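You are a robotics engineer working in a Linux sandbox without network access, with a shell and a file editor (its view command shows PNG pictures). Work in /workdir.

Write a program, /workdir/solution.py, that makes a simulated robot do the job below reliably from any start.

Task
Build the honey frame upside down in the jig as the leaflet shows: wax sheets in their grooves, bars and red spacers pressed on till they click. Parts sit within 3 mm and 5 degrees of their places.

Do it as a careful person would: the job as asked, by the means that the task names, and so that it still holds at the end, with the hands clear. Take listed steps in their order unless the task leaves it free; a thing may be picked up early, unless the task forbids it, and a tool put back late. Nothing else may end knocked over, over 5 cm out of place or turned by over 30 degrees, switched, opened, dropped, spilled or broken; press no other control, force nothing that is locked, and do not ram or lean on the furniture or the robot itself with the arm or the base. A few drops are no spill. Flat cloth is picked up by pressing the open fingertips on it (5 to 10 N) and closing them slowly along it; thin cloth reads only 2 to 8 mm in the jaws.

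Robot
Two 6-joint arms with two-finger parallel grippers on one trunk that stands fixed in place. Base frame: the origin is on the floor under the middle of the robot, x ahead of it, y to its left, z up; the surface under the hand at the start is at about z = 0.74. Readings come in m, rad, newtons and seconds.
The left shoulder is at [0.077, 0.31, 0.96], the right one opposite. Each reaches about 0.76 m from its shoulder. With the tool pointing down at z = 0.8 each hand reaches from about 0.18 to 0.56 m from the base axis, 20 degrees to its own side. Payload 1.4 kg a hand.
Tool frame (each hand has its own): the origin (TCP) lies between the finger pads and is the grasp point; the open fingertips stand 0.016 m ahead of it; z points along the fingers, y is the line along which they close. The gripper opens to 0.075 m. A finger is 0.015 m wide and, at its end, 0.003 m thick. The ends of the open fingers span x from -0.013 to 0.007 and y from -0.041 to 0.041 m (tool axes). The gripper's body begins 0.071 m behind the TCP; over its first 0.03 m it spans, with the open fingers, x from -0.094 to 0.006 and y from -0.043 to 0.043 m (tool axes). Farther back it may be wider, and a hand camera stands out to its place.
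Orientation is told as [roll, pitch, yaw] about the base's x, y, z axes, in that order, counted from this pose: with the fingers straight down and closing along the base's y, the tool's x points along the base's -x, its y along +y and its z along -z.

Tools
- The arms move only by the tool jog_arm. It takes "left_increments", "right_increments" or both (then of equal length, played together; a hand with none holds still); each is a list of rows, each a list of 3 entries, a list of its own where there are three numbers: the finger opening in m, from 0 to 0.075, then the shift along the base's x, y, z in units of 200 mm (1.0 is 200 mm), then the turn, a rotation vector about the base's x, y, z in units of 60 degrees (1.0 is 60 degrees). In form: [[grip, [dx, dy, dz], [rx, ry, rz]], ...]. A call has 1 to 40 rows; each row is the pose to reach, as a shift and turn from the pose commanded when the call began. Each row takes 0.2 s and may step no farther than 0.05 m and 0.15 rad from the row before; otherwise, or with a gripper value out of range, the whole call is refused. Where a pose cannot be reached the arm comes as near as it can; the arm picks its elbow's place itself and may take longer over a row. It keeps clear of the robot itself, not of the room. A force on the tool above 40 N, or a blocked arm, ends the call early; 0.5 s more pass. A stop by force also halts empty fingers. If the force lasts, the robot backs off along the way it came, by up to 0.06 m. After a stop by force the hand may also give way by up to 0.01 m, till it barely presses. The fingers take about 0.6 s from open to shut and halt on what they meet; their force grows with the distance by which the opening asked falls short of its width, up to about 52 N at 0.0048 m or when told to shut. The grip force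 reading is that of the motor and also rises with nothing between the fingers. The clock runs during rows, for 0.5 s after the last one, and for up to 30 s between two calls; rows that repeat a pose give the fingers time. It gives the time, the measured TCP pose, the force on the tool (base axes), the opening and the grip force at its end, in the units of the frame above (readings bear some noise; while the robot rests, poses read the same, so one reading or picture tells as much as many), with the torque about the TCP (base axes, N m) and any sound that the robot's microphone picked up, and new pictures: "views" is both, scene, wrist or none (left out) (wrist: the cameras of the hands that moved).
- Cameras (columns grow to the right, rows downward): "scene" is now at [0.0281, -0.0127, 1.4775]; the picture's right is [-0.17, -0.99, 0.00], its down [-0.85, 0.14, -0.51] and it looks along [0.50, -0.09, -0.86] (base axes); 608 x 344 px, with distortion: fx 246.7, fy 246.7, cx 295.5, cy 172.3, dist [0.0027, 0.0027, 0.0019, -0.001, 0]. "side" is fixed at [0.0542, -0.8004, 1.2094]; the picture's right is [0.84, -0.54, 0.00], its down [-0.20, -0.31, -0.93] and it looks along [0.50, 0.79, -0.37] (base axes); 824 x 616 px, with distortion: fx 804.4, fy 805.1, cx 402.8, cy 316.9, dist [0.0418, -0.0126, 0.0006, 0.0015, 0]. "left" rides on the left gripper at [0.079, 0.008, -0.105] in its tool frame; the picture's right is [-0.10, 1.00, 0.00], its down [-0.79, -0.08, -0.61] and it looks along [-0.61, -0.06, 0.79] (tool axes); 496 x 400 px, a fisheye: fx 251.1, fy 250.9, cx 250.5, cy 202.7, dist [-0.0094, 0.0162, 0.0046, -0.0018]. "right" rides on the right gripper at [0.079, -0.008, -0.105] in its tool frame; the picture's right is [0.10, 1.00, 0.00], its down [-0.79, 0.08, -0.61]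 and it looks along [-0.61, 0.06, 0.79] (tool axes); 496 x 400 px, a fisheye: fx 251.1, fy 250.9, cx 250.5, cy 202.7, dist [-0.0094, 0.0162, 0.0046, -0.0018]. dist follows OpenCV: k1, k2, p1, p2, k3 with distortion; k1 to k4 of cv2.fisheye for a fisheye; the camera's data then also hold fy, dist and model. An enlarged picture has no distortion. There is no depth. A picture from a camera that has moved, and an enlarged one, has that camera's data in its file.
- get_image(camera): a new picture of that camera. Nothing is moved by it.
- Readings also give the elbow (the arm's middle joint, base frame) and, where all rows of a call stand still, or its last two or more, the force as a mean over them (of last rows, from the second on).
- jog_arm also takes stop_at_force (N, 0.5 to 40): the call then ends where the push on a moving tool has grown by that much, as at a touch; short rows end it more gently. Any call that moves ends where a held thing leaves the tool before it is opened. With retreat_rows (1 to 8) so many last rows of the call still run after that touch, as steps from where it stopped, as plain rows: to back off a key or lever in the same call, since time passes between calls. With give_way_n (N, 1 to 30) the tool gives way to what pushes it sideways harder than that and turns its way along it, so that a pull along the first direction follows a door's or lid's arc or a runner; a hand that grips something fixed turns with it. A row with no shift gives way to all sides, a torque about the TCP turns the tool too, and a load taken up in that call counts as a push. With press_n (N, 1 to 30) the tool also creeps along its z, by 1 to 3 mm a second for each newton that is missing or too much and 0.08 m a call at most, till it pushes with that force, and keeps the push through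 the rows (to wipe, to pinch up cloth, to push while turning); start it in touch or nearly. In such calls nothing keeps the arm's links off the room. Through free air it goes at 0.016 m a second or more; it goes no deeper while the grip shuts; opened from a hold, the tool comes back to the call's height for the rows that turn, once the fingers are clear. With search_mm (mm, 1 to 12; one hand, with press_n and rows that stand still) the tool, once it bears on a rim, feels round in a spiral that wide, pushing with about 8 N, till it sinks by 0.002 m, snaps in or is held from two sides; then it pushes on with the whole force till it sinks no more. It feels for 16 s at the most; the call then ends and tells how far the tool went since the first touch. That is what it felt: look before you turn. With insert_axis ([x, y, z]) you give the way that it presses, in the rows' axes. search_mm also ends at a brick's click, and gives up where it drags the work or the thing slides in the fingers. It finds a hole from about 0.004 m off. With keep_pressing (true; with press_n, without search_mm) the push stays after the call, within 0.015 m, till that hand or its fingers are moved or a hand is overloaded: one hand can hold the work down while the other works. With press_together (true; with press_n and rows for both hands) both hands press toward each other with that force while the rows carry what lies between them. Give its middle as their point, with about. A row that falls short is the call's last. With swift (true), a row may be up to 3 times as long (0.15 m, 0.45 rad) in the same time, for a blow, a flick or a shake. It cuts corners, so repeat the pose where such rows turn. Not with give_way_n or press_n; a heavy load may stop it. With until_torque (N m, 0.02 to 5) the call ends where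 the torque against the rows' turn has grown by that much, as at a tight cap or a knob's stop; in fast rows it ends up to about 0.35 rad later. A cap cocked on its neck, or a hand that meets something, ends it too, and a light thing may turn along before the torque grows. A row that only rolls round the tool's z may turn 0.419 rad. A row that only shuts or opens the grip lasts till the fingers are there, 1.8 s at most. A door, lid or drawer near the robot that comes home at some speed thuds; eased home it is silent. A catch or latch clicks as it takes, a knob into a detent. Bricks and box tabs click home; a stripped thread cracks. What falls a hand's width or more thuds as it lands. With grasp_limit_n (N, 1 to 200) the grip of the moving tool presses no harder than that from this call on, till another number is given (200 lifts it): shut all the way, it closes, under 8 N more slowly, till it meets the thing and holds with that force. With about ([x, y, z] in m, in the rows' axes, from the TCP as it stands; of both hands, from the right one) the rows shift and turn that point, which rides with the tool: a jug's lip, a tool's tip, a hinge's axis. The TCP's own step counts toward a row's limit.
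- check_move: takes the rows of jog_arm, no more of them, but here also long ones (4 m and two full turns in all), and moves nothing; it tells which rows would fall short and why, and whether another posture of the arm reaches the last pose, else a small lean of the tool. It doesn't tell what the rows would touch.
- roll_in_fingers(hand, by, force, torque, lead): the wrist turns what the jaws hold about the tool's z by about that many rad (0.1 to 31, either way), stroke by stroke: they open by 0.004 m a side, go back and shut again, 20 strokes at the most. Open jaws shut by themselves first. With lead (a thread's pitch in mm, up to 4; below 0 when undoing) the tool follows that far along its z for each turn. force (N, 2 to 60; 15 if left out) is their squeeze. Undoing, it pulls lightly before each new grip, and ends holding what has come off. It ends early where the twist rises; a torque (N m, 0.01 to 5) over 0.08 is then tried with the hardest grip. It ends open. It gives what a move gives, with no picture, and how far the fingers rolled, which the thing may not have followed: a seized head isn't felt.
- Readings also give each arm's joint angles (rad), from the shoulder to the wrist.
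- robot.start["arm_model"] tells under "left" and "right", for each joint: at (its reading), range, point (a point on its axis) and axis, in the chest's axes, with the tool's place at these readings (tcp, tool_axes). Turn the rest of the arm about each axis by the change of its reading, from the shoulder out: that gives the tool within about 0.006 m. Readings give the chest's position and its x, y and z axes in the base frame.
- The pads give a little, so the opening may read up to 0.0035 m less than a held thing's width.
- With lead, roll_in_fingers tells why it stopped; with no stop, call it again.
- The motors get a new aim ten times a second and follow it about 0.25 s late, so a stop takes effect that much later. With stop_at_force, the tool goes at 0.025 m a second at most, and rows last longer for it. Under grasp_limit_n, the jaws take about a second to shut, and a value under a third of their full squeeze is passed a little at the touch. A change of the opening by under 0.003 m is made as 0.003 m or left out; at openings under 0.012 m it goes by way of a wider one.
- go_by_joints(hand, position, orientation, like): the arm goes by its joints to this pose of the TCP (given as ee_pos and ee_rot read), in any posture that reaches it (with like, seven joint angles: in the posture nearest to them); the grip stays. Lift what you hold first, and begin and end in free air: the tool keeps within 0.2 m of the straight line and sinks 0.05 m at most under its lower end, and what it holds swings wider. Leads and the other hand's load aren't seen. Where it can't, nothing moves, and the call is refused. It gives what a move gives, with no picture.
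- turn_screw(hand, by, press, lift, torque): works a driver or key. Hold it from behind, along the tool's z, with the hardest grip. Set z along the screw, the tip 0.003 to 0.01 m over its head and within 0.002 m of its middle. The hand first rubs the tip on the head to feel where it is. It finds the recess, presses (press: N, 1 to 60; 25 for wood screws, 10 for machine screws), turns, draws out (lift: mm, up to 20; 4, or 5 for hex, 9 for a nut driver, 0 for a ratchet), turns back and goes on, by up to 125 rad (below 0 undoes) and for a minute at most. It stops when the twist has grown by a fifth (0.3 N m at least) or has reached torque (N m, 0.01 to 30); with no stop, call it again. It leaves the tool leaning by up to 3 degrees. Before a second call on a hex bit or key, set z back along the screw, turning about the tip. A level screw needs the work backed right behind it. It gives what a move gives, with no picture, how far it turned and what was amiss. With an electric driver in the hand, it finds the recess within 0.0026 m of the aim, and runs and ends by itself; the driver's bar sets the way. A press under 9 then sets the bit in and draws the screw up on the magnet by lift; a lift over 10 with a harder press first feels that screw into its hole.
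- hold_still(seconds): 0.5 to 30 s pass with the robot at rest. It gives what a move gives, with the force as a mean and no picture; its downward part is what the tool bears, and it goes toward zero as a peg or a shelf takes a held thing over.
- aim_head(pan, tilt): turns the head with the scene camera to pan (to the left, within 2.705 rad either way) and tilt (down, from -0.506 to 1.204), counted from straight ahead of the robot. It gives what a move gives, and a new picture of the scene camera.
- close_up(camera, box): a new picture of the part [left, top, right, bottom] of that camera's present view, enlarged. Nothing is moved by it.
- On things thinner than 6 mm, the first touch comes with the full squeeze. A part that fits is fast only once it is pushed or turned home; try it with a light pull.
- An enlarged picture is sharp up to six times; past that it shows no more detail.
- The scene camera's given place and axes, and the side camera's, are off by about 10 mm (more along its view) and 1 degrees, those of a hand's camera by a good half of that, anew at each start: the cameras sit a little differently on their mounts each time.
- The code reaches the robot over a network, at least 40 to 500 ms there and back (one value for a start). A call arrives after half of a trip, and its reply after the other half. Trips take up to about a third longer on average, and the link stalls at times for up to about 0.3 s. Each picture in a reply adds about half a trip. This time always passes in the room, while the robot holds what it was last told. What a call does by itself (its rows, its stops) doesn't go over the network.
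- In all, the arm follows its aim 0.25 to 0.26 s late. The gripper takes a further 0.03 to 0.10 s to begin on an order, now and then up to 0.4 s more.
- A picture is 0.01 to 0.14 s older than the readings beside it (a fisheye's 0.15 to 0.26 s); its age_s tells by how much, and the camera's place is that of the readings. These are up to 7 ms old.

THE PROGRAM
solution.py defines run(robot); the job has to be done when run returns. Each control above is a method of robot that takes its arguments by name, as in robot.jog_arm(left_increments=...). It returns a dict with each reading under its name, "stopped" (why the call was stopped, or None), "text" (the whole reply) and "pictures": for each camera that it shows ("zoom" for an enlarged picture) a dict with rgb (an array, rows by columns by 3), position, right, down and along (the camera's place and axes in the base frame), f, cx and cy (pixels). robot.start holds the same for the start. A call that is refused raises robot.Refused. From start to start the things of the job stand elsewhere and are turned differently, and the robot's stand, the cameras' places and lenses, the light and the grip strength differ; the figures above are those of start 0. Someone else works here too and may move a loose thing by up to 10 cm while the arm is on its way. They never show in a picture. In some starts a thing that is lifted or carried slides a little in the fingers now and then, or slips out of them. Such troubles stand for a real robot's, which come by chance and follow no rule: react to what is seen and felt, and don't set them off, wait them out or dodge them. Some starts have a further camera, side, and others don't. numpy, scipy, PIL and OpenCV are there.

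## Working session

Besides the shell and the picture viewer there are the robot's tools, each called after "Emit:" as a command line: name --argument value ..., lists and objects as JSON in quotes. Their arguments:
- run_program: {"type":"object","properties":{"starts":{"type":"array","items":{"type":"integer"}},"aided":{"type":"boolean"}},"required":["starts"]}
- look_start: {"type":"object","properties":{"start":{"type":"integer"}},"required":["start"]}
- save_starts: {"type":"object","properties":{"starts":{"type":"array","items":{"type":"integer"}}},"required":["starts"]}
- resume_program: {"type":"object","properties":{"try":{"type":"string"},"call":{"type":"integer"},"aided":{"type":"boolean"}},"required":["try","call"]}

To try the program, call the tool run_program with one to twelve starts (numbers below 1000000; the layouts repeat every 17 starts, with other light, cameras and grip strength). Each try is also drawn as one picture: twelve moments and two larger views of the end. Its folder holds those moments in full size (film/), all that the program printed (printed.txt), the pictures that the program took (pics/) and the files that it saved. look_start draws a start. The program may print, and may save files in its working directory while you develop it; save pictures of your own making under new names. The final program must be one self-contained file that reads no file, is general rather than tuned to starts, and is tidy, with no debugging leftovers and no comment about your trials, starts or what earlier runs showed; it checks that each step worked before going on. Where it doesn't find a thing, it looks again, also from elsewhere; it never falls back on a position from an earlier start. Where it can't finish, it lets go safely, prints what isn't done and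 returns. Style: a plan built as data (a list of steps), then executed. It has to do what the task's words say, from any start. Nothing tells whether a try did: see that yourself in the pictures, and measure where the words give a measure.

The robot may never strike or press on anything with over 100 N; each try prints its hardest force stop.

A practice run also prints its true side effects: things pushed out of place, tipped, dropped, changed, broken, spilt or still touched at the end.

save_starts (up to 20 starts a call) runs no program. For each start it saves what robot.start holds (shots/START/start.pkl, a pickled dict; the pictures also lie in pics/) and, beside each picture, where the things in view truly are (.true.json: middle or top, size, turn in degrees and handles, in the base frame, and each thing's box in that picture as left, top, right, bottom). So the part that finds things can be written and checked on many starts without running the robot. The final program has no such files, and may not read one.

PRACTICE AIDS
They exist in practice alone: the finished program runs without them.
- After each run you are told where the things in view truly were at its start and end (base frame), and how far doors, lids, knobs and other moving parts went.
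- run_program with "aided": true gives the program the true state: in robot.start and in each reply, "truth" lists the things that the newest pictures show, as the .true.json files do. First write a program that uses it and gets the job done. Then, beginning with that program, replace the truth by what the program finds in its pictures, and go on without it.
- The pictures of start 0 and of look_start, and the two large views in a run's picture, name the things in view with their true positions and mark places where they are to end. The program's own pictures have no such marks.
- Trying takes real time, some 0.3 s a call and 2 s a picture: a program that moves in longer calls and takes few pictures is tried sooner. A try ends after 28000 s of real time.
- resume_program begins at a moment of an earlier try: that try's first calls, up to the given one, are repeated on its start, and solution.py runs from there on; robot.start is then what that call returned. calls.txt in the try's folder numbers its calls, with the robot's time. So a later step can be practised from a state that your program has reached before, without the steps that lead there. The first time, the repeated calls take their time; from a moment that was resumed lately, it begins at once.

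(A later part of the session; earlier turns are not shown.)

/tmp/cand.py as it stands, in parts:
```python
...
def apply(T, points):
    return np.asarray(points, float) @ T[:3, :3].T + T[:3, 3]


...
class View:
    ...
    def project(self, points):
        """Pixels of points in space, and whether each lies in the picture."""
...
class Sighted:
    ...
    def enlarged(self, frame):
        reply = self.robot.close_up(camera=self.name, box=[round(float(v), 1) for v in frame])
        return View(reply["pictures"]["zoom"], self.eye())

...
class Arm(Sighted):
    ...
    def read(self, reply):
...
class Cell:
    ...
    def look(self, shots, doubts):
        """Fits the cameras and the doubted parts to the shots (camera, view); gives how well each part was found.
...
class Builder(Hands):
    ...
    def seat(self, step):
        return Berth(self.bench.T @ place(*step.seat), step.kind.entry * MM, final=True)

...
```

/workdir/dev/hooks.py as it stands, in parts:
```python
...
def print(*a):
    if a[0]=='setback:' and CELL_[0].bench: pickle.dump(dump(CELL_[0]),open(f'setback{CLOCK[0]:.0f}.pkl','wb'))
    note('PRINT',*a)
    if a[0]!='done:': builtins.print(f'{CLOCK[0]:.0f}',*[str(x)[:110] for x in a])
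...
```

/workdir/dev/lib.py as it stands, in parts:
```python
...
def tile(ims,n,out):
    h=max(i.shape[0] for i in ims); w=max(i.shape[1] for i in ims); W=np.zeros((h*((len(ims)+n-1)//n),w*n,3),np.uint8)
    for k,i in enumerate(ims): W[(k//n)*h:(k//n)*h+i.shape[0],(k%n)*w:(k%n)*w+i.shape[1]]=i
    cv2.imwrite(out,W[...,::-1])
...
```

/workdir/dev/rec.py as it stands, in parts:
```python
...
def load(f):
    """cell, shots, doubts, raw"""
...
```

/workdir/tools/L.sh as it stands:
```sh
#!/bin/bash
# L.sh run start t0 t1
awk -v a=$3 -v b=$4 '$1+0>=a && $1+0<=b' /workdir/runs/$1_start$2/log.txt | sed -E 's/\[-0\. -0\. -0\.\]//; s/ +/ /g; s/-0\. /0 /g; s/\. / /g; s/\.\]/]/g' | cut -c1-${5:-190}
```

View /workdir/runs/048_start209/film.png

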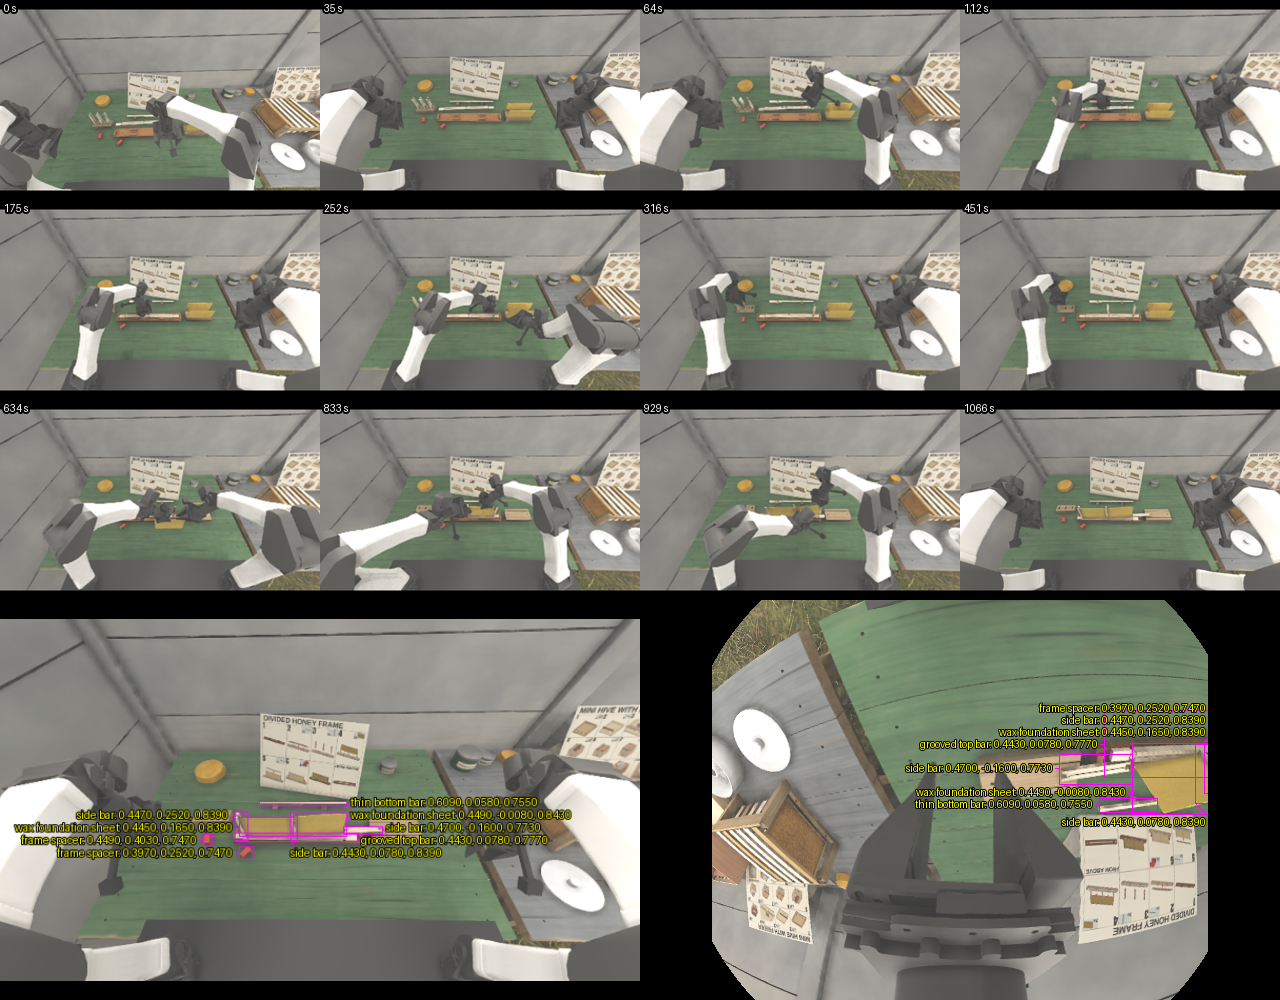

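```bash
cd /workdir; tools/L.sh 048 209 880 1066 170 | grep -v " off \| aim_here\|jaws . 15"; grep -n "##### side bar\|snap\|pop" runs/048_start209/log.txt | cut -c1-150; ls runs/048_start209 | head -20 | tr '\n' ' '; ls runs/048_start209/film
```

```text
 886.3 slide r [-2.1 0.3 -2.2 -0.2 0.5 -0.1] miss2.3 w44.1 F[-0.4 -0.5 1.4]
 894.2 steady r [-0.3 -0.6 0.1 -0.1 0.2 0.1] miss0.7 w44.1 F[-2 -0.4 -0.1] sag [-1 -2 -2 -3 1 -0] 8s
 896.5 jaws r 0 w21.3 F[-0.5 -0.2 0 ] 37.9
 896.5 == grasp done 
 904.2 slide r [0.2 -3.6 -6.7 -1.7 0.6 -0.2] miss6.6 w21.1 F[-0.3 -0.9 -1.8]
 906.6 slide r [-0.4 -6 -5.5 -1.8 0.6 -0.4] miss9.3 w21.1 F[-1.6 -0.5 -2.1]
 906.6 v050 r:0.58/95 d3.7 s:0.68/39 d0.3 | side bar 0.33 0.48/65 [-1.1 -190.9 154.5 -0.5 0.6 177.1] mv20.5 f24 t1.9 stray side bar 8
 906.6 == lift done purchase 4.4 
 912.4 slide r [-0.3 -4.9 -4.9 -1.6 0.4 -0.1] miss8.2 w21.1 F[0 -0.6 -0.9]
 916.7 travel r 2 [0.37 0.53 -0.19 -0.54 0.32 1.19] [-4 -6 -7 9 -6 2] w21.1 F[1 -1.3 1.4]
 916.7 route left None 0.035 t2.9
 928.5 travel l 2 [-0.95 0.39 0.51 -1.65 0.44 1.88] [-2 1 -4 10 1 -1] w15.0 F[0.8 0.4 2 ]
 928.5 v051 l:0.57/84 d2.4 r:0.64/96 d2.8 s:0.63/118 d0.3 | side bar 0.50 0.56/76 [0 -218 70.2 -0.5 -6.7 -178.9] mv3.1 f25 t2.6
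 936.2 slide r [3.3 -2.3 -1.1 -0.3 -0.2 -0.4] miss4.7 w21.1 F[4.7 1.3 1.8]
 936.2 v052 l:0.61/132 d1.3 r:0.53/119 d1.3 s:0.54/154 d3.6 | side bar 0.46 0.49/70 [5 -182.3 50.6 -1.4 8.5 179.7] mv2.4 f35 t4.6 stray left 3
 950.4 steady r [0.2 0.4 -0.3 -0.1 0 0 ] miss0.4 w21.1 F[2.7 -0.4 0.8] sag [0 -2 0 -4 6 1] 14s
 950.4 v053 l:0.57/157 d1.0 r:0.58/117 d0.8 s:0.50/153 d1.1 | side bar 0.28 0.38/66 [-0.7 -177 40.2 0.2 8.5 179.8] mv1.2 f40 t5.0
 959.7 part [3.9 -176.6 37.3 1.2 -7.5 -179.7] [0 0 -1.1] w21.1 F[1.3 0.2 4.3]
 962.4 part [3.7 -174.7 37.1 -1 7.6 179.4] [0 0.5 -1.2] w21.1 F[1.4 -1.4 2.1]
 966.1 part [-1.4 -170.9 25.6 -0.4 1.1 -179.6] [0 0.3 -0.6] w21.1 F[-1.5 0.3 -0.9]
 968.6 part [0.4 -172.7 18.2 0.3 -0.4 180 ] w21.1 F[-1.5 0.1 0.3]
 968.6 == put done purchase 3.9 
 979.4 travel l 2 [0.32 -0.25 0.34 -0.34 0 0 ] [-1 11 3 -1 1 2] w15.0 F[-1.4 -0.5 -2.8]
 982.5 slide r [-0.3 0.7 -1.7 0 0 0.2] miss1.0 w21.1 F[-1.8 -0.6 6.5] push 7
 984.9 slide r [-0.6 0 -2.9 0 0.1 0.2] miss1.2 w21.1 F[-0.1 -0.2 10.4] push 13
 987.1 slide r [-1.1 0.7 -4 0.1 0 0.3] miss1.9 w21.1 F[1.3 0.3 14.2] push 17
 989.4 slide r [-0.6 0.4 -5.1 0 0.3 0.2] miss2.0 w21.1 F[1.2 0.2 18.6] push 21
 991.9 slide r [-2.2 -0.5 -7.5 0 0.5 0.2] miss3.9 w21.1 F[1.6 -0.1 21.9] push 26
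 994.6 slide r [-1.4 0.4 -6.5 0.2 0.5 0.3] miss3.2 w21.1 F[0.2 -1.5 22.6] push 26
 997.7 == press done clicks 2 
 997.7 v054 r:0.57/114 d2.6 s:0.35/251 d1.0 | side bar 0.27 0.33/50 [0.5 -176.9 19.9 -0.2 -3.4 -178.8] mv6.1 f24 t2.7 stray right 3
1003.3 jaws r 35 w35.0 F[0.2 0.2 0 ] 0.0
1007.6 slide r [0.5 2.4 1.7 0.6 -0.5 0.3] miss2.6 w35.0 F[1.1 0.1 -0.9]
1007.6 == let_go done 
1007.6 v055 r:0.45/165 d0.0 s:0.30/252 d0.0 | side bar NOT 0.09 0.14/134 [0 -173.5 20 0 0 180 ] mv0.0 f20 t2.4 stray side bar 8
1007.6 PRINT setback: the side bar is not seen where it should be
1014.1 jaws r 35 w35.0 F[0.8 0.2 -0.2] 0.1
1016.9 slide r [0.7 0.8 -1.1 0.2 0.1 0 ] miss1.1 w35.0 F[-2.2 -0.6 -1.5]
1022.7 travel r 1 [-0.32 -0.25 0.34 -0.34 0 0 ] [0 -12 5 -5 2 6] w35.0 F[2.7 -0.1 1.3]
1023.8 v056 s:0.17/370 d0.8 | side bar 0.47 0.54/50 [-6.7 12.8 14.9 2.5 1.8 -179.3] mv15.3 f9 t0.7 stray side bar 8
1023.8 v057 s:0.29/389 d0.6 | side bar 0.38 0.41/63 [-4 173.2 19.7 -5 -2.8 -1.4] mv4.0 f9 t0.7 stray side bar 8
1032.3 travel l 1 [0.41 0.65 -0.17 -0.19 -0.99 -1.11] [0 3 1 1 9 4] w15.0 F[-3 -2.5 -0.1]
1032.3 v058 l:0.17/329 d0.0 | side bar NOT 0.03 0.07/40 [0 0 20 0 0 180] mv0.0 f15 t1.3
1032.3 v059 l:0.23/331 d0.0 | side bar NOT 0.16 0.19/64 [0 173.5 20 0 0 0 ] mv0.0 f15 t1.3
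1043.5 travel r 2 [0.74 -0.01 0.81 -1.92 0.3 0.65] [0 0 0 5 -1 -2] w35.0 F[0 -0.6 1.6]
1043.5 v060 r:0.16/178 d0.0 | side bar NOT 0.03 0.09/41 [0 0 20 0 0 180] mv0.0 f15 t1.2 stray side bar 3
1043.5 v061 r:0.16/186 d0.0 | side bar NOT 0.04 0.16/45 [0 173.5 20 0 0 0 ] mv0.0 f15 t1.2 stray side bar 8
1043.5 PRINT the frame has fallen out of the jig
1050.2 jaws r 35 w35.0 F[-0.2 -0.7 1.5] 0.0
1056.2 travel l 1 [0.32 -0.25 0.34 -0.34 0 0 ] [2 -1 -7 3 -3 -4] w15.0 F[1.7 1 1.5]
1064.6 travel r 2 [-0.32 -0.25 0.34 -0.34 0 0 ] [1 8 7 -2 -2 1] w35.0 F[-0.2 0.6 -2.2]
1065.7 PRINT NOT DONE: lay the top bar in the jig, groove up
1065.7 PRINT NOT DONE: press on the right side bar
1065.7 PRINT NOT DONE: press on the middle side bar
1065.7 PRINT NOT DONE: press on the left side bar
1065.7 PRINT NOT DONE: slide the left wax sheet into its grooves
1065.7 PRINT NOT DONE: slide the right wax sheet into its grooves
1065.7 PRINT NOT DONE: press on the bottom bar
1065.7 PRINT NOT DONE: press on the left spacer
1065.7 PRINT NOT DONE: press on the right spacer
1065.7 END cpu 108
67: 159.6 ##### side bar SEAT [0. -173.5 20.  0.  0.  0. ] l1.28@[0,0,60] w22 t50 k0 t3.6
105: 281.0    >> heard: snap
112: 289.5 ##### side bar SEAT [0. 0. 20. 0. 0. 0.] l0.23@[0,0,80] w22 t15 k0 t0.3
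151: 424.2    >> heard: snap
158: 433.8 ##### side bar SEAT [0. 173.5 20. 0. 0. 0. ] l0.16@[0,0,80] w22 t5 k0 t0.4
194: 535.8    >> heard: snap
299: 824.4    >> heard: pop
324: 865.1 ##### side bar SEAT [0. -173.5 20.  0.  0.  0. ] r0.20@[0,0,80] w22 t25 k0 t0.4
calls.txt film film.png log.txt pics printed.txt setback1008.pkl setback841.pkl solution.py v001.jpg v002.jpg v002.pkl v003.jpg v003.pkl v004.jpg v004.pkl v005.jpg v005.pkl v006.jpg v006.pkl 00_0s.png
01_35s.png
02_64s.png
03_112s.png
04_175s.png
05_252s.png
06_316s.png
07_451s.png
08_634s.png
09_833s.png
10_929s.png
11_1066s.png
```

```bash
cd /workdir; sed -n 1,58p src/b_shapes.py; sed -n 76,106p src/b_shapes.py
```

```text
# ---------------------------------------------------------------- shapes (mm)

# How a level face of each material looks beside the table: brightness, red over green, green over blue (see tint).
LOOKS = {"table": (0, 0, 0), "jig": (0.19, 0.82, 0.09), "wood": (0.66, 0.37, -0.15), "rack": (0.2, 0.55, -0.03),
         "wax": (0.6, 0.59, 0.39), "red": (0.1, 1.5, -0.15), "finger": (-0.25, 0.33, -0.2),
         "unknown": (np.nan,) * 3, "mask": (np.nan,) * 3}
BOTH = (-1, 1)


class Piece:
    """A convex solid."""

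    def __init__(self, points, material, edges=None):
        self.points, self.material = np.array(points, float) * MM, material
        self.middle = self.points.mean(0)
        self.radius = np.linalg.norm(self.points - self.middle, axis=1).max()
        hull = ConvexHull(self.points)
        self.planes = hull.equations[np.unique(hull.equations.round(6) + 0.0, axis=0, return_index=True)[1]]
        self.edges = edges or sorted({tuple(sorted(np.delete(hull.simplices[i], k)))
                                      for (i, k), j in np.ndenumerate(hull.neighbors)
                                      if hull.equations[i, :3] @ hull.equations[j, :3] < 0.98})


class Body:
    """Pieces that move as one."""

    def __init__(self, name, pieces, T=None, compact=True):
        self.name, self.pieces = name, pieces
        self.T = np.eye(4) if T is None else T
        self.ends = np.array([p.points[list(e)] for p in pieces for e in p.edges])
        corners = np.vstack([p.points for p in pieces])
        self.bounds = corners.min(0), corners.max(0)
        self.boxes = [self.bounds] if compact else [(p.points.min(0), p.points.max(0)) for p in pieces]


def box(xs, ys, zs, material):
    return Piece(list(itertools.product(xs, ys, zs)), material)


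def along_y(profile, ys, material):
    return Piece([(x, y, z) for x, z in profile for y in ys], material)


def along_x(profile, xs, material):
    return Piece([(x, y, z) for y, z in profile for x in xs], material)


def drum(axis, radius, *ends):
    """The solid about discs that stand square to an axis (0 to 2), which hides what is behind it."""
    angles = (np.arange(8) + 0.5) * np.pi / 4
    ring = np.insert(np.c_[np.cos(angles), np.sin(angles)], axis, 0, axis=1) * radius * 1.05
    return Piece(np.vstack([ring + end for end in ends]), "mask")


def finger(side):
    """One finger in the tool's frame with the jaws shut."""

BENCH = ([box((-32, 32), (-232, 232), (0, 20), "jig")]
         + [along_y([(s * 11.4, 20), (s * 26.1, 20), (s * 26.1, 29.4), (s * 14.5, 29.4), (s * 11.4, 25)],
                    (t * 70, t * 120), "jig") for s in BOTH for t in BOTH]
         + [along_x([(t * 216.5, 20), (t * 232, 20), (t * 232, 29.4), (t * 219.6, 29.4), (t * 216.5, 25)],
                    (-22, 22), "jig") for t in BOTH]
         + [box((50, 100), (265, 405), (0, 29.8), "rack"), box((-30, 60), (-445, -265), (0, 28), "rack")]
         + [box((124, 156), (t * 90.5, t * 110), (0, 10), "rack") for t in BOTH]
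         + [box((148, 156), (-90.5, 90.5), (0, 4), "rack")])
TOP_BAR = ([box((-6.2, 6.2), (-178.6, 178.6), (0, 12), "wood")]
           + [box((-11, 11), (t * 178.6, t * 216), (0, 9.9), "wood") for t in BOTH]
           + [along_y([(s * 1.7, 0), (s * 11, 0), (s * 11, 16), (s * 3.3, 16), (s * 1.7, 13.8)],
                      (t * 4.8, t * 168.9), "wood") for s in BOTH for t in BOTH])
SIDE_BAR = ([box((-1.7, 1.7), (-1.5, 1.5), (12, 130), "wood")]
            + [along_y([(s * 8, 0), (s * 11, 0), (s * 11, 140), (s * 7, 140), (s * 5.1, 137.3), (s * 6.4, 3)],
                       (-4.5, 4.5), "wood") for s in BOTH]
            + [along_y([(s * 1.7, 12), (s * 8, 12), (s * 8, 130), (s * 5.1, 130), (s * 1.7, 122)],
                       (-4.5, 4.5), "wood") for s in BOTH])
SHEET = [along_x([(s * y, z) for s in BOTH for y, z in ((82.5, 0), (84.5, 2), (84.5, 114), (82.5, 116))],
                 (-1.1, 1.1), "wax")]
BOTTOM_BAR = [box((-4.85, 4.85), (-178, 178), (0, 9.8), "wood")]
SPACER = ([box((-18.5, 18.5), (-10, 10), (10, 14.8), "red")]
          + [along_y([(s * 13, 0), (s * 18.5, 0), (s * 18.5, 10), (s * 11.3, 10), (s * 11.3, 2.7)], (-10, 10), "red")
             for s in BOTH])


def place(x, y, z):
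    return pose(vec(x, y, z) * MM)


@dataclass(eq=False)
```

```bash
cd /workdir/runs/048_start209; python3 - <<'E'
from PIL import Image
ims=[Image.open(f'v0{k}.jpg') for k in (42,43)]
print([i.size for i in ims])
W=1500
ims=[i.resize((W,int(i.size[1]*W/i.size[0]))) for i in ims]
o=Image.new('RGB',(W,sum(i.size[1] for i in ims)))
y=0
for i in ims: o.paste(i,(0,y)); y+=i.size[1]
o.save('/tmp/a.png')
E
cd /workdir; tools/L.sh 048 209 255 290 170
```

```text
[(1600, 496), (1600, 496)]
 256.6 part [0 -172.3 30.5 -0.1 -7.4 -179.8] [0 0.5 -1.2] w21.2 F[2 -1.4 -0.2]
 260.1 part [-1.3 -172.9 25.3 -0.1 -0.6 179.9] [0 0.3 -0.6] w21.2 F[1.6 0.8 0.4]
 262.6 part [1.8 -173 21.5 0.2 -0.4 -179.8] w21.2 F[1.3 -1.4 2.4]
 264.9 part [0.6 -174.7 21.8 0.2 -0.2 -179.9] w21.2 F[2.3 -1 1 ]
 264.9 == put done purchase 4.1 
 272.5 travel r 2 [-0.32 -0.25 0.34 -0.34 0 0 ] [2 -9 12 -8 3 -1] w19.9 F[0.4 0.8 -1.1]
 273.6 aim_here r [1 0 2 1 0 -1]
 275.9 slide l [-0.8 1.3 -2.6 0.3 0.2 0.1] miss2.1 w21.2 F[1.5 -0.6 6.6] push 7
 278.3 slide l [-2.6 2.7 -5.4 0.7 0.7 0 ] miss5.2 w21.2 F[-4.2 2.2 10.9] push 13
 281.0 >> heard: snap
 281.0 slide l [-2.9 2.5 -6.4 0.8 0.6 0.2] miss5.4 w21.2 F[1.3 -1.7 12.5] push 15
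 284.5 == press done clicks 1 
 286.4 jaws l 35 w35.2 F[-1.2 0.9 0.6] 0.2
 289.5 slide l [-1.6 -0.6 -1 0 0.2 0 ] miss1.7 w35.2 F[1.9 -1.1 -0.5]
 289.5 == let_go done 
 289.5 PRINT done: press on the right side bar
 289.5 ##### side bar SEAT [0 0 20 0 0 0] l0.23@[0,0,80] w22 t15 k0 t0.3
 289.5 off l goal [0 0 20] 18 35
 289.5 off l start [0 15 13] 17 31
```

View /tmp/a.png

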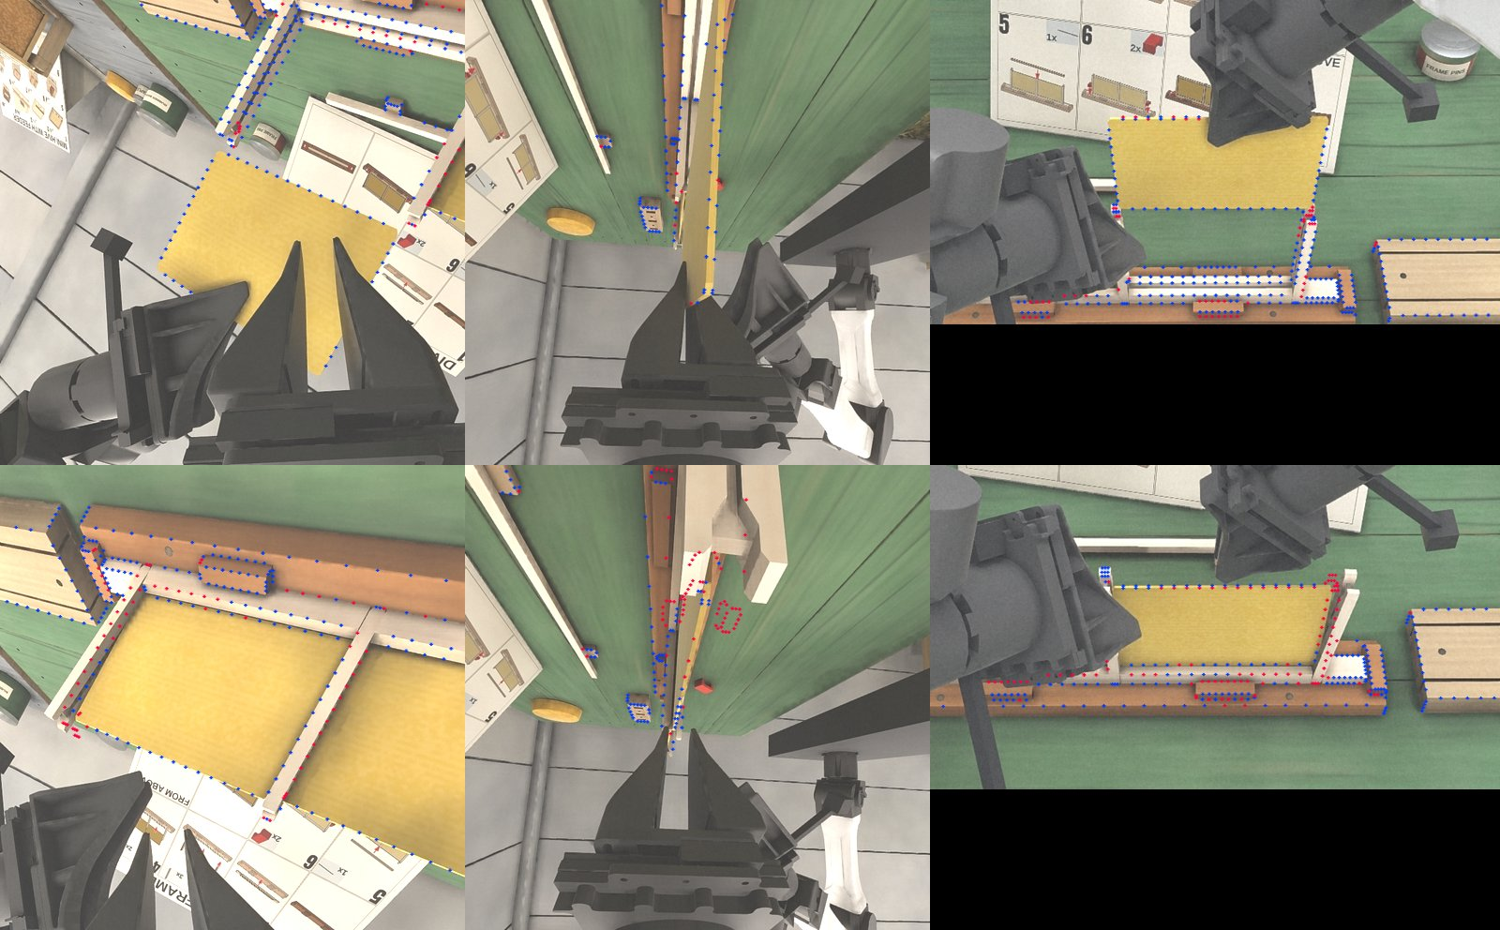

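```bash
cd /workdir; cat > /tmp/pops.py <<'E'
import glob,re,sys
n=0
for d in sorted(glob.glob('/workdir/runs/0[2-9]*_start*')):
    try: L=open(d+'/log.txt').read().splitlines()
    except: continue
    if len(L)<250: continue
    n+=1; cur=''; last=''
    for i,l in enumerate(L):
        if '###' in l: cur=re.sub(r'\s+',' ',l); cur=re.sub(r'\[[^@]*?\] ','',cur,1)[:70]
        if '==' in l: last=l.split('==')[1].split()[0]
        if 'heard' in l and 'pop' in l:
            print(d[-12:],'L%d'%(int(d.split('start')[1])%17),l.split()[0],'|',cur,'| after',last,'|',re.sub(r'\s+',' ',L[i+1])[8:85])
print(n)
E
python3 /tmp/pops.py | cut -c1-210
```

```text
s/020_start2 L2 892.0 |  778.5 ##### bottom bar (0, 0, 150) l0.63@w10 t31 k8 | after put | > stops so far: 1
s/021_start5 L5 708.5 |  602.7 ##### wax sheet SEAT r0.28@[0,15,88] w2 t55 k0 t0.0 | after lift | art [1.8 93.5 145.1 1.7 -0.6 0.7] [-0. -0. -2.4] w1.0 F[-0.1 0.2 1.9]
s/021_start5 L5 734.6 |  602.7 ##### wax sheet SEAT r0.28@[0,15,88] w2 t55 k0 t0.0 | after lift | art [-0.3 85.7 45.2 0.1 0.3 -0. ] [-0. -0. -0.] w1.0 F[-3.5 -3. 0.8]
/025_start10 L10 1016.5 |  935.0 ##### spacer SEAT r0.35@[0,0,12] w37 t35 k0 t0.6 | after put | art [-0.5 -189.2 22.7 0.8 0.4 180. ] w36.5 F[-0.1 -0.4 -1. ]
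/025_start10 L10 1044.4 | 1020.2 ### press spacer r0.35@[0,0,12] w37 t35 k0 | after grasp | art [0.2 -191.1 22.2 2.2 1.8 179.7] w36.5 F[0.9 0.2 0.1]
/025_start11 L11 1677.5 | 1653.5 ##### spacer SEAT r0.60@[0,0,12] w37 t35 k0 t0.8 | after let_go | ravel r 4 [0.08 0.6 0.62 -1.3 0.65 -1.68] [1. -44. -23. -32. -12. 5.] w59.1 F
/025_start11 L11 1963.0 | 1945.5 ### press bottom bar r0.31@[0,-20,4] w10 t10 k0 | after grasp | art [-2.1 -1.2 149.6 -0. 0.7 -0.2] [-0. -0. -21.] w9.2 F[-1.6 0. 17.3] lag 0.
/025_start12 L12 730.6 |  697.4 ### press bottom bar r0.45@[0,20,7] w10 t40 k0 | after grasp | art [-1. -3.8 145.9 -0.7 0.2 -0.1] [-0. -0. -21.] w9.2 F[-1.6 0.5 18.5] lag 0
s/025_start4 L4 1100.4 | 1069.8 ##### spacer SEAT r0.71@[0,0,12] w37 t25 k0 t0.6 | after let_go | > the right forearm leant on something, up to 9 N
/026_start23 L6 957.6 |  876.6 ##### side bar SEAT l0.18@[0,0,80] w22 t5 k0 t0.5 | after lift | art [-1.4 176. 30.5 -0.6 7.2 -179.7] [-0. -0.7 -1. ] w21.1 F[-6.2 5.7 -1.2]
/026_start25 L8 873.6 |  800.7 ##### spacer SEAT r0.59@[0,0,12] w37 t30 k0 t0.9 | after put | = press done clicks 5 TRUE [1. -189. 29.] yaw 90.0 tilt 2 est [0.5 -189.7 29.
/026_start33 L16 975.9 |  905.1 ##### spacer SEAT l0.65@[0,0,12] w37 t50 k0 t0.5 | after put | = press done clicks 4 TRUE [0. 190. 29.] yaw 91.0 tilt 0 est [1.1 191. 29.9]
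/028_start38 L4 718.2 |  678.0 ##### bottom bar SEAT r0.70@[0,-110,4] w10 t12 k6 t1.7 | after lift | ravel r 2 [0.2 0.55 -0.21 -0.39 0.21 -1.77] [-1. 25. -29. 24. -9. 3.] w9.4 F[
/028_start38 L4 770.4 |  678.0 ##### bottom bar SEAT r0.70@[0,-110,4] w10 t12 k6 t1.7 | after put | lide r [-1.5 -3.1 -4.8 -1. 0.4 -0.1] miss4.5 w9.4 F[0. -0.6 17.3] push 21
/028_start38 L4 1178.6 | 1092.9 ##### spacer SEAT r0.35@[0,1,12] w40 t35 k1 t0.0 | after put | = press done clicks 5 TRUE [0. -190. 32.] yaw 91.0 tilt 1 est [0. -191. 32.2]
/032_start35 L1 889.1 |  732.4 ##### wax sheet SEAT r0.19@[0,-15,88] w2 t55 k0 t0.0 | after lift | art [2.5 -86.1 132.8 1.6 0. -179.9] [-0. -0. -0.] w1.2 F[-0.8 0.4 2. ]
/032_start35 L1 1589.2 | 1440.7 ##### bottom bar SEAT r0.79@[0,-110,11] w10 t45 k7 t1.2 | after put | = press done clicks 2 TRUE [0. 0. 155.] yaw -90.0 tilt 92 est [0.1 0. 154.1]
/032_start37 L3 910.1 |  803.0 ##### bottom bar SEAT r0.80@[0,-60,4] w10 t37 k12 t1.8 | after put | = press done clicks 3 TRUE [1. 0. 155.] yaw -90.0 tilt 1 est [1.3 0.6 155. ]
/032_start44 L10 767.2 |  675.5 ##### bottom bar SEAT r0.39@[0,-20,10] w10 t30 k0 t1.6 | after put | lide r [-1.8 -0. -5. -0.4 0.7 0. ] miss2.9 w9.0 F[2.4 0.2 19.2] push 21
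/033_start49 L15 606.5 |  476.3 ##### wax sheet via r0.16@[0,-60,88] w2 t35 k0 t5.8 | after hand_over | art [-0.9 87.3 140.4 0. 0.6 -0. ] [-0. -0. -0.] w1.4 F[2.2 0.9 1.2]
/033_start49 L15 824.0 |  712.3 ##### bottom bar SEAT l0.79@[0,40,4] w10 t41 k12 t1.3 | after put | lide l [0.8 2. -4.1 0.9 0.3 -0.1] miss3.2 w9.2 F[-2.9 0.2 16.4] push 21
/033_start52 L1 914.7 |  766.1 ##### bottom bar SEAT r0.81@[0,-110,11] w10 t45 k6 t1.0 | after put | lide r [-1.5 -1.4 -3.3 -0.7 0.3 0. ] miss3.1 w8.9 F[0.5 -0.3 15.2] push 17
/033_start52 L1 1143.9 | 1100.1 ### press spacer l1.82@[0,0,12] w37 t30 k0 | after grasp | = press done clicks 4 TRUE [0. 190. 29.] yaw 90.0 tilt 0 est [-0.5 189.5 29.1
/036_start87 L2 792.2 |  688.3 ##### bottom bar SEAT l0.85@[0,60,4] w10 t32 k12 t1.8 | after put | = press done clicks 3 
/036_start90 L5 787.4 |  689.7 ##### bottom bar SEAT l0.76@[0,40,4] w10 t32 k12 t1.8 | after put | lide l [-1. 1.3 -2.8 0.3 0.1 0.1] miss2.0 w9.2 F[4.5 -1.5 12.2] push 13
/036_start90 L5 803.3 |  689.7 ##### bottom bar SEAT l0.76@[0,40,4] w10 t32 k12 t1.8 | after put | = press done clicks 3 
/036_start92 L7 780.4 |  677.3 ##### wax sheet SEAT r0.52@[0,-15,100] w2 t60 k0 t0.0 | after lift | art [1.8 87.7 83.3 0.6 0.6 179.8] [-0. -0. -0.] w1.1 F[3.2 1.9 -0.2]
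/036_start96 L11 954.2 |  826.0 ##### bottom bar SEAT r0.58@[0,-20,8] w10 t40 k7 t2.3 | after put | lide r [1.8 -0.2 -5.2 -0.5 -0.5 0.5] miss3.4 w8.9 F[0.8 -0.1 21. ] push 25
037_start133 L14 408.7 |  366.8 ##### side bar SEAT r0.15@[0,0,100] w9 t5 k0 t0.6 | after lift | teady r [-0.3 -0.9 -0.7 0.1 0.1 -0.1] miss0.9 w8.3 F[5.2 1.9 1.2] sag [2. 2. 
037_start133 L14 1033.9 |  939.5 ##### bottom bar SEAT r0.35@[0,-20,9] w10 t25 k1 t1.7 | after put | lide r [-2.4 -1.8 -5.7 -0.6 0.7 -0.1] miss3.8 w8.9 F[1.2 -0.6 13.7] push 17
040_start146 L10 861.2 |  769.0 ##### bottom bar SEAT r0.34@[0,-20,9] w10 t25 k1 t1.7 | after lift | art [-0.6 0.2 149.8 0. 0. -0. ] [-0. -0. -0.] w8.8 F[-5.1 -2. -1.4]
040_start147 L11 829.6 |  733.0 ##### bottom bar SEAT r0.75@[0,-20,8] w10 t32 k12 t2.0 | after put | lide r [-1.7 -2.6 -4. -0.7 0.6 -0.3] miss3.9 w9.1 F[-1.2 1. 18.9] push 21
040_start151 L15 961.6 |  939.4 ##### bottom bar SEAT l0.28@[0,40,5] w9 t35 k1 t0.0 | after lift | lide l [6.6 -2.5 11.5 -1.4 -2.2 0. ] miss8.9 w9.0 F[-3.8 1.1 1.8]
040_start154 L1 1132.6 | 1016.8 ##### spacer SEAT l0.77@[0,0,12] w37 t30 k0 t0.8 | after put | = press done clicks 4 
042_start182 L12 1032.6 |  898.8 ##### spacer SEAT l0.97@[0,0,12] w37 t35 k0 t0.5 | after put | = press done clicks 4 
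042_start184 L14 848.9 |  732.2 ##### bottom bar SEAT r0.30@[0,-20,9] w10 t25 k0 t1.4 | after put | = press done clicks 3 
042_start185 L15 680.5 |  594.0 ##### wax sheet SEAT r0.17@[0,15,88] w2 t50 k0 t0.0 | after lift | art [-1.4 -87.9 85.5 -0.2 0.6 0. ] [-0. -0. -0.] w1.3 F[-5.7 -1.9 -1.4]
042_start185 L15 686.5 |  594.0 ##### wax sheet SEAT r0.17@[0,15,88] w2 t50 k0 t0.0 | after lift | art [-0.4 -87.5 41. -0.2 0. -0. ] [-0. -0. -0.] w1.3 F[-4.4 -1.8 0. ]
042_start186 L16 774.5 |  673.7 ##### bottom bar SEAT r1.25@[0,-154,9] w10 t16 k15 t6.5 | after put | = press done clicks 3 
042_start188 L1 2227.9 | 2102.1 ##### spacer SEAT r1.10@[0,0,12] w37 t35 k0 t4.4 | after put | = press done clicks 5 
048_start209 L5 824.4 |  727.4 ##### wax sheet SEAT r0.07@[0,0,88] w2 t45 k0 t0.1 | after lift | art [-1.6 -87.1 85. -0.3 0.4 -0. ] [-0. -0. -0.] w1.0 F[0.3 1.1 -0.5]
048_start222 L1 1037.9 |  927.6 ##### spacer SEAT l1.28@[0,0,12] w37 t30 k0 t5.8 | after put | = press done clicks 4 
048_start239 L1 1012.5 |  901.0 ##### spacer SEAT l1.25@[0,0,12] w37 t30 k0 t6.1 | after put | = press done clicks 4 
113/tmp/pops.py:9: DeprecationWarning: 'count' is passed as positional argument
  if '###' in l: cur=re.sub(r'\s+',' ',l); cur=re.sub(r'\[[^@]*?\] ','',cur,1)[:70]
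```

```bash
cd /workdir; awk '{print}' runs/048_start209/calls.txt | sed -n 300,340p | cut -c1-90 | awk 'NR%1==0' | head -42; cat dev/rec.py | head -30; tools/L.sh 042 185 655 700 150; tools/L.sh 036 92 750 800 150
```

```text
300 759.3 s jog_arm
301 759.7 s close_up
302 760.3 s close_up
303 765.0 s jog_arm
304 768.9 s jog_arm
305 770.8 s jog_arm
306 774.3 s jog_arm
307 774.7 s close_up
308 775.3 s close_up
309 778.2 s jog_arm
310 785.2 s jog_arm
311 791.3 s jog_arm
312 791.7 s close_up
313 792.3 s close_up
314 792.9 s close_up
315 796.5 s jog_arm
316 796.8 s close_up
317 797.4 s close_up
318 797.9 s close_up
319 802.6 s jog_arm
320 805.1 s jog_arm
321 807.6 s jog_arm
322 810.3 s jog_arm
323 812.7 s jog_arm
324 815.2 s jog_arm
325 817.7 s jog_arm
326 821.1 s jog_arm
327 824.4 s jog_arm
328 827.7 s jog_arm
329 831.0 s jog_arm
330 833.5 s jog_arm
331 835.7 s jog_arm
332 837.4 s jog_arm
333 841.4 s jog_arm
334 841.7 s close_up
335 842.3 s close_up
336 842.9 s close_up
337 847.0 s jog_arm
338 848.5 s jog_arm
339 854.6 s jog_arm
340 855.6 s go_by_joints
exec(open('/workdir/dev/lib.py').read())
KN={k.name:k for k in (TOP,SIDE,WAX,BOTTOM,RED)}
class _Fake: start=pickle.load(open('/workdir/shots/0/start.pkl','rb'))
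class _Bare:
    def bare(s,p): return True
def vload(vd):
    v=View.__new__(View); v.__dict__.update(vd)
    if 'rgb' in vd: v.rgb=cv2.imdecode(v.rgb,1); v.smooth=cv2.GaussianBlur(v.rgb.astype(np.float32),(0,0),0.8)
    return v
def load(f):
    """cell, shots, doubts, raw"""
    d=pickle.load(open(f,'rb')); c=Builder(_Fake); c.bench=Body('bench',BENCH,d['bench'],False); c.table=_Bare()
    c.backdrop=[Body("backdrop",[box((0,100),(0,30),(-50,290),"unknown")],T) for T in d['backdrop']]+[Body('wall',WALL,c.bench.T)]
    for n,T,seated in d['parts']: p=Part(KN[n],T); p.seated=seated; c.parts.append(p)
    cams={x.name:x for x in [c.head]+c.arms}
    for n,cd in d['cams'].items():
        cams[n].__dict__.update(cd); cams[n].whole=vload(cd['whole']); cams[n].held=None if cd['held'] is None else c.parts[cd['held']]
    for a in c.arms: a.arrange()
    for a in c.arms: a.first_grip=a.grip if a.first_grip is None else a.first_grip
    return c,[(cams[n],vload(vd)) for n,vd in d.get('shots',())],{c.parts[i]:b for i,b in d.get('doubts',())},d
 659.1 steady r [-0.2 -0.4 0.2 -0.2 0.1 0 ] miss0.8 w1.3 F[6.9 2.1 2.3] sag [-1 -3 -5 1 2 1] 8s
 661.3 part [1.6 -88.6 158.7 -0.1 -0.1 -0.1] w1.3 F[6.8 1.5 2 ]
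 663.5 part [0.3 -87.6 153.6 0 0.1 -0.1] w1.3 F[0.3 -0.4 0.6]
 665.7 part [-0.3 -87.5 149.6 -0.1 0 -0.1] w1.3 F[2.5 -0.4 -0.2]
 667.9 part [1.7 -86.7 143.7 0.2 -0.1 0 ] w1.3 F[2.4 0 -0.3]
 670.1 part [-0.2 -86.8 141.2 0.2 -0.2 -0.1] w1.3 F[-7.5 -0.1 -2 ]
 672.2 part [-0.2 -87.5 135.8 0 0.1 0 ] w1.3 F[-0.2 0.5 0.4]
 674.5 part [-0.2 -86.9 130.3 0.1 0 -0.1] w1.3 F[-1.5 -0.6 -1.3]
 677.5 part [0.4 -87.1 108.8 0 0 0.1] w1.3 F[-0.3 0.2 -1 ]
 680.5 >> heard: pop
 680.5 part [-1.4 -87.9 85.5 -0.2 0.6 0 ] w1.3 F[-5.7 -1.9 -1.4]
 683.5 >> heard: snap
 683.5 part [0.2 -87 63.2 0 0.2 -0.1] w1.3 F[3.1 -0.4 1.1]
 686.5 >> heard: pop
 686.5 part [-0.4 -87.5 41 -0.2 0 0 ] w1.3 F[-4.4 -1.8 0 ]
 688.8 part [-0.1 -88.8 34.1 -0.1 0.2 -0.1] w1.3 F[-4.4 -1.1 -0.8]
 690.7 part [0.8 -87.4 32.9 -0.1 0 -0.1] w1.3 F[-5 -0.9 -0.6]
 690.7 == put done purchase 35.6 
 692.1 jaws r 15 w15.3 F[-2.3 -0.6 -0.8] 0.1
 695.8 slide r [1.8 0.4 4.6 0.3 -0.6 0 ] miss2.3 w15.3 F[4.2 0.6 0.8]
 695.8 == let_go done 
 695.8 v039 l:0.63/271 d1.8 r:0.72/90 d1.7 s:0.65/199 d1.0 | wax sheet 0.65 0.70/49 [0.2 -87 31.9 -0.1 0 0 ] mv0.2 f5 t0.6
 695.8 PRINT done: slide the right wax sheet into its grooves
 695.8 ### press side bar [0 0 0] r0.37@[0,0,80] w22 t10 k0
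 760.2 steady r [0.7 -0.9 0.6 0.1 -0.2 -0.1] miss1.4 w1.1 F[-2.7 -1.8 -0.8] sag [-1 0 -7 -1 4 0] 15s
 762.8 part [1.9 88.9 158.3 -0.1 -0.2 179.9] w1.1 F[3.1 1.2 1.1]
 765.5 part [1.5 85.2 149.7 0.3 0.2 179.9] w1.1 F[-1.7 0 -1.1]
 768.2 part [-0.3 85.7 145.5 0.3 0.1 179.9] w1.1 F[-4.1 -1.9 -2.4]
 770.8 part [2.5 86.8 139.4 0 -0.1 -179.9] w1.1 F[3 0.9 1.4]
 773.4 part [-0.8 86.3 133.4 0.2 0.2 179.8] w1.1 F[-3.4 -2.4 -2 ]
 777.0 part [-2.4 85.3 105.5 -1.3 -0.6 -179.9] w1.1 F[-5.9 -4.4 -3.2]
 780.4 >> heard: pop
 780.4 part [1.8 87.7 83.3 0.6 0.6 179.8] w1.1 F[3.2 1.9 -0.2]
 783.8 part [-0.4 86.4 60.2 -0.3 0.1 -179.7] w1.1 F[-0.1 0.1 1 ]
 787.4 part [-1.1 87.4 34.1 1 0.1 180 ] w1.1 F[-2.7 -2.6 -0.4]
 789.8 part [0.8 88.8 32.6 0.3 -0.5 180 ] w1.1 F[3 1.4 1 ]
 789.8 == put done purchase 26.3 
 791.7 jaws r 15 w15.1 F[-0.9 -0.6 -0.1] 0.0
 795.6 slide r [2.5 3.6 4.6 0.5 -0.5 0.1] miss4.6 w15.1 F[-2.1 -1.1 -1.4]
 795.6 == let_go done 
 795.6 v034 l:0.60/268 d1.7 r:0.89/58 d1.5 s:0.74/200 d0.7 | wax sheet 0.54 0.82/8 [0.1 86.9 32.2 -0.2 0 -179.9] mv0.2 f15 t1.8
 795.6 PRINT done: slide the left wax sheet into its grooves
 795.6 ### press side bar [0 0 0] l0.35@[0,0,80] w22 t0 k0
 795.6 off r start [0 -5 9] 24 32
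```

```bash
cd /workdir; cat > dev/sheet209.py <<'E'
exec(open('/workdir/dev/rec.py').read())
def setup(robot,f='/workdir/runs/048_start209/v042.pkl'):
    global c,l,r,part,seat
    c,sh,db,raw=load(f); c.look(sh,db)
    for x in [c,c.head]+c.arms: x.robot=robot
    for a in c.arms: a.read(robot.start)
    l,r=c.arms; part=r.held; seat=c.seat(PLAN[5])
def rel(T): return (gap(c.bench.T,T)*([1e3]*3+[57.3]*3)).round(1)
def snaps(tag,spots):
    ims=[]
    for cam,spot,half in spots:
        cam.whole.T=cam.eye(); (uv,),(ok,)=cam.whole.project(apply(c.bench.T,vec(*spot)*MM)); uv=np.clip(uv,half,cam.whole.size-half)
        ims.append(cv2.resize(cam.enlarged(np.r_[uv-half,uv+half]).rgb.astype(np.uint8),(400,400),interpolation=cv2.INTER_CUBIC))
    return ims
E
cat > solution.py <<'E'
exec(open('/workdir/dev/sheet209.py').read())
def run(robot):
    setup(robot); print(rel(part.T))
    ims=snaps('a',[(r,(0,-172,140),40),(l,(0,-170,135),35),(l,(0,-3,135),35),(c.head,(0,-170,135),25)])
    tile(ims,4,'edge.png')
E
```

```text
(no output)
```

Emit:
resume_program --try "048_start209" --call 326

```text
start 209: the program ran to its end; ended at 824 s after 4 calls; force stops 0; side effects: cf wax2 is still touched; picture: runs/049_start209/film.png
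truly, at the start (base frame, m): grooved top bar middle [0.548, 0.095, 0.748], turned -88.0 degrees; wax foundation sheet middle [0.451, -0.285, 0.804], turned -90.0 degrees; wax foundation sheet middle [0.509, -0.285, 0.804], turned -90.0 degrees; side bar middle [0.54, 0.455, 0.816], turned -90.0 degrees; side bar middle [0.54, 0.405, 0.816], turned -90.0 degrees; side bar middle [0.54, 0.355, 0.816], turned -90.0 degrees; thin bottom bar middle [0.609, 0.058, 0.755], turned -91.0 degrees; frame spacer middle [0.449, 0.403, 0.747], turned -82.0 degrees; frame spacer middle [0.397, 0.252, 0.747], turned -130.0 degrees
truly, at the end (base frame, m): grooved top bar middle [0.465, 0.07, 0.768], turned -90.0 degrees; wax foundation sheet middle [0.465, 0.156, 0.83], turned -90.0 degrees; wax foundation sheet middle [0.464, -0.018, 0.908], turned -90.0 degrees; side bar middle [0.464, 0.243, 0.83], turned -90.0 degrees; side bar middle [0.464, 0.07, 0.83], turned 89.0 degrees; side bar middle [0.465, -0.104, 0.83], turned 90.0 degrees; thin bottom bar middle [0.609, 0.058, 0.755], turned -91.0 degrees; frame spacer middle [0.449, 0.403, 0.747], turned -82.0 degrees; frame spacer middle [0.397, 0.252, 0.747], turned -130.0 degrees; honey frame leaflet middle [0.768, 0.022, 0.873], turned -101.0 degrees
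[ -1.2 -85.2 109.    0.1   0.3   0.1]
```

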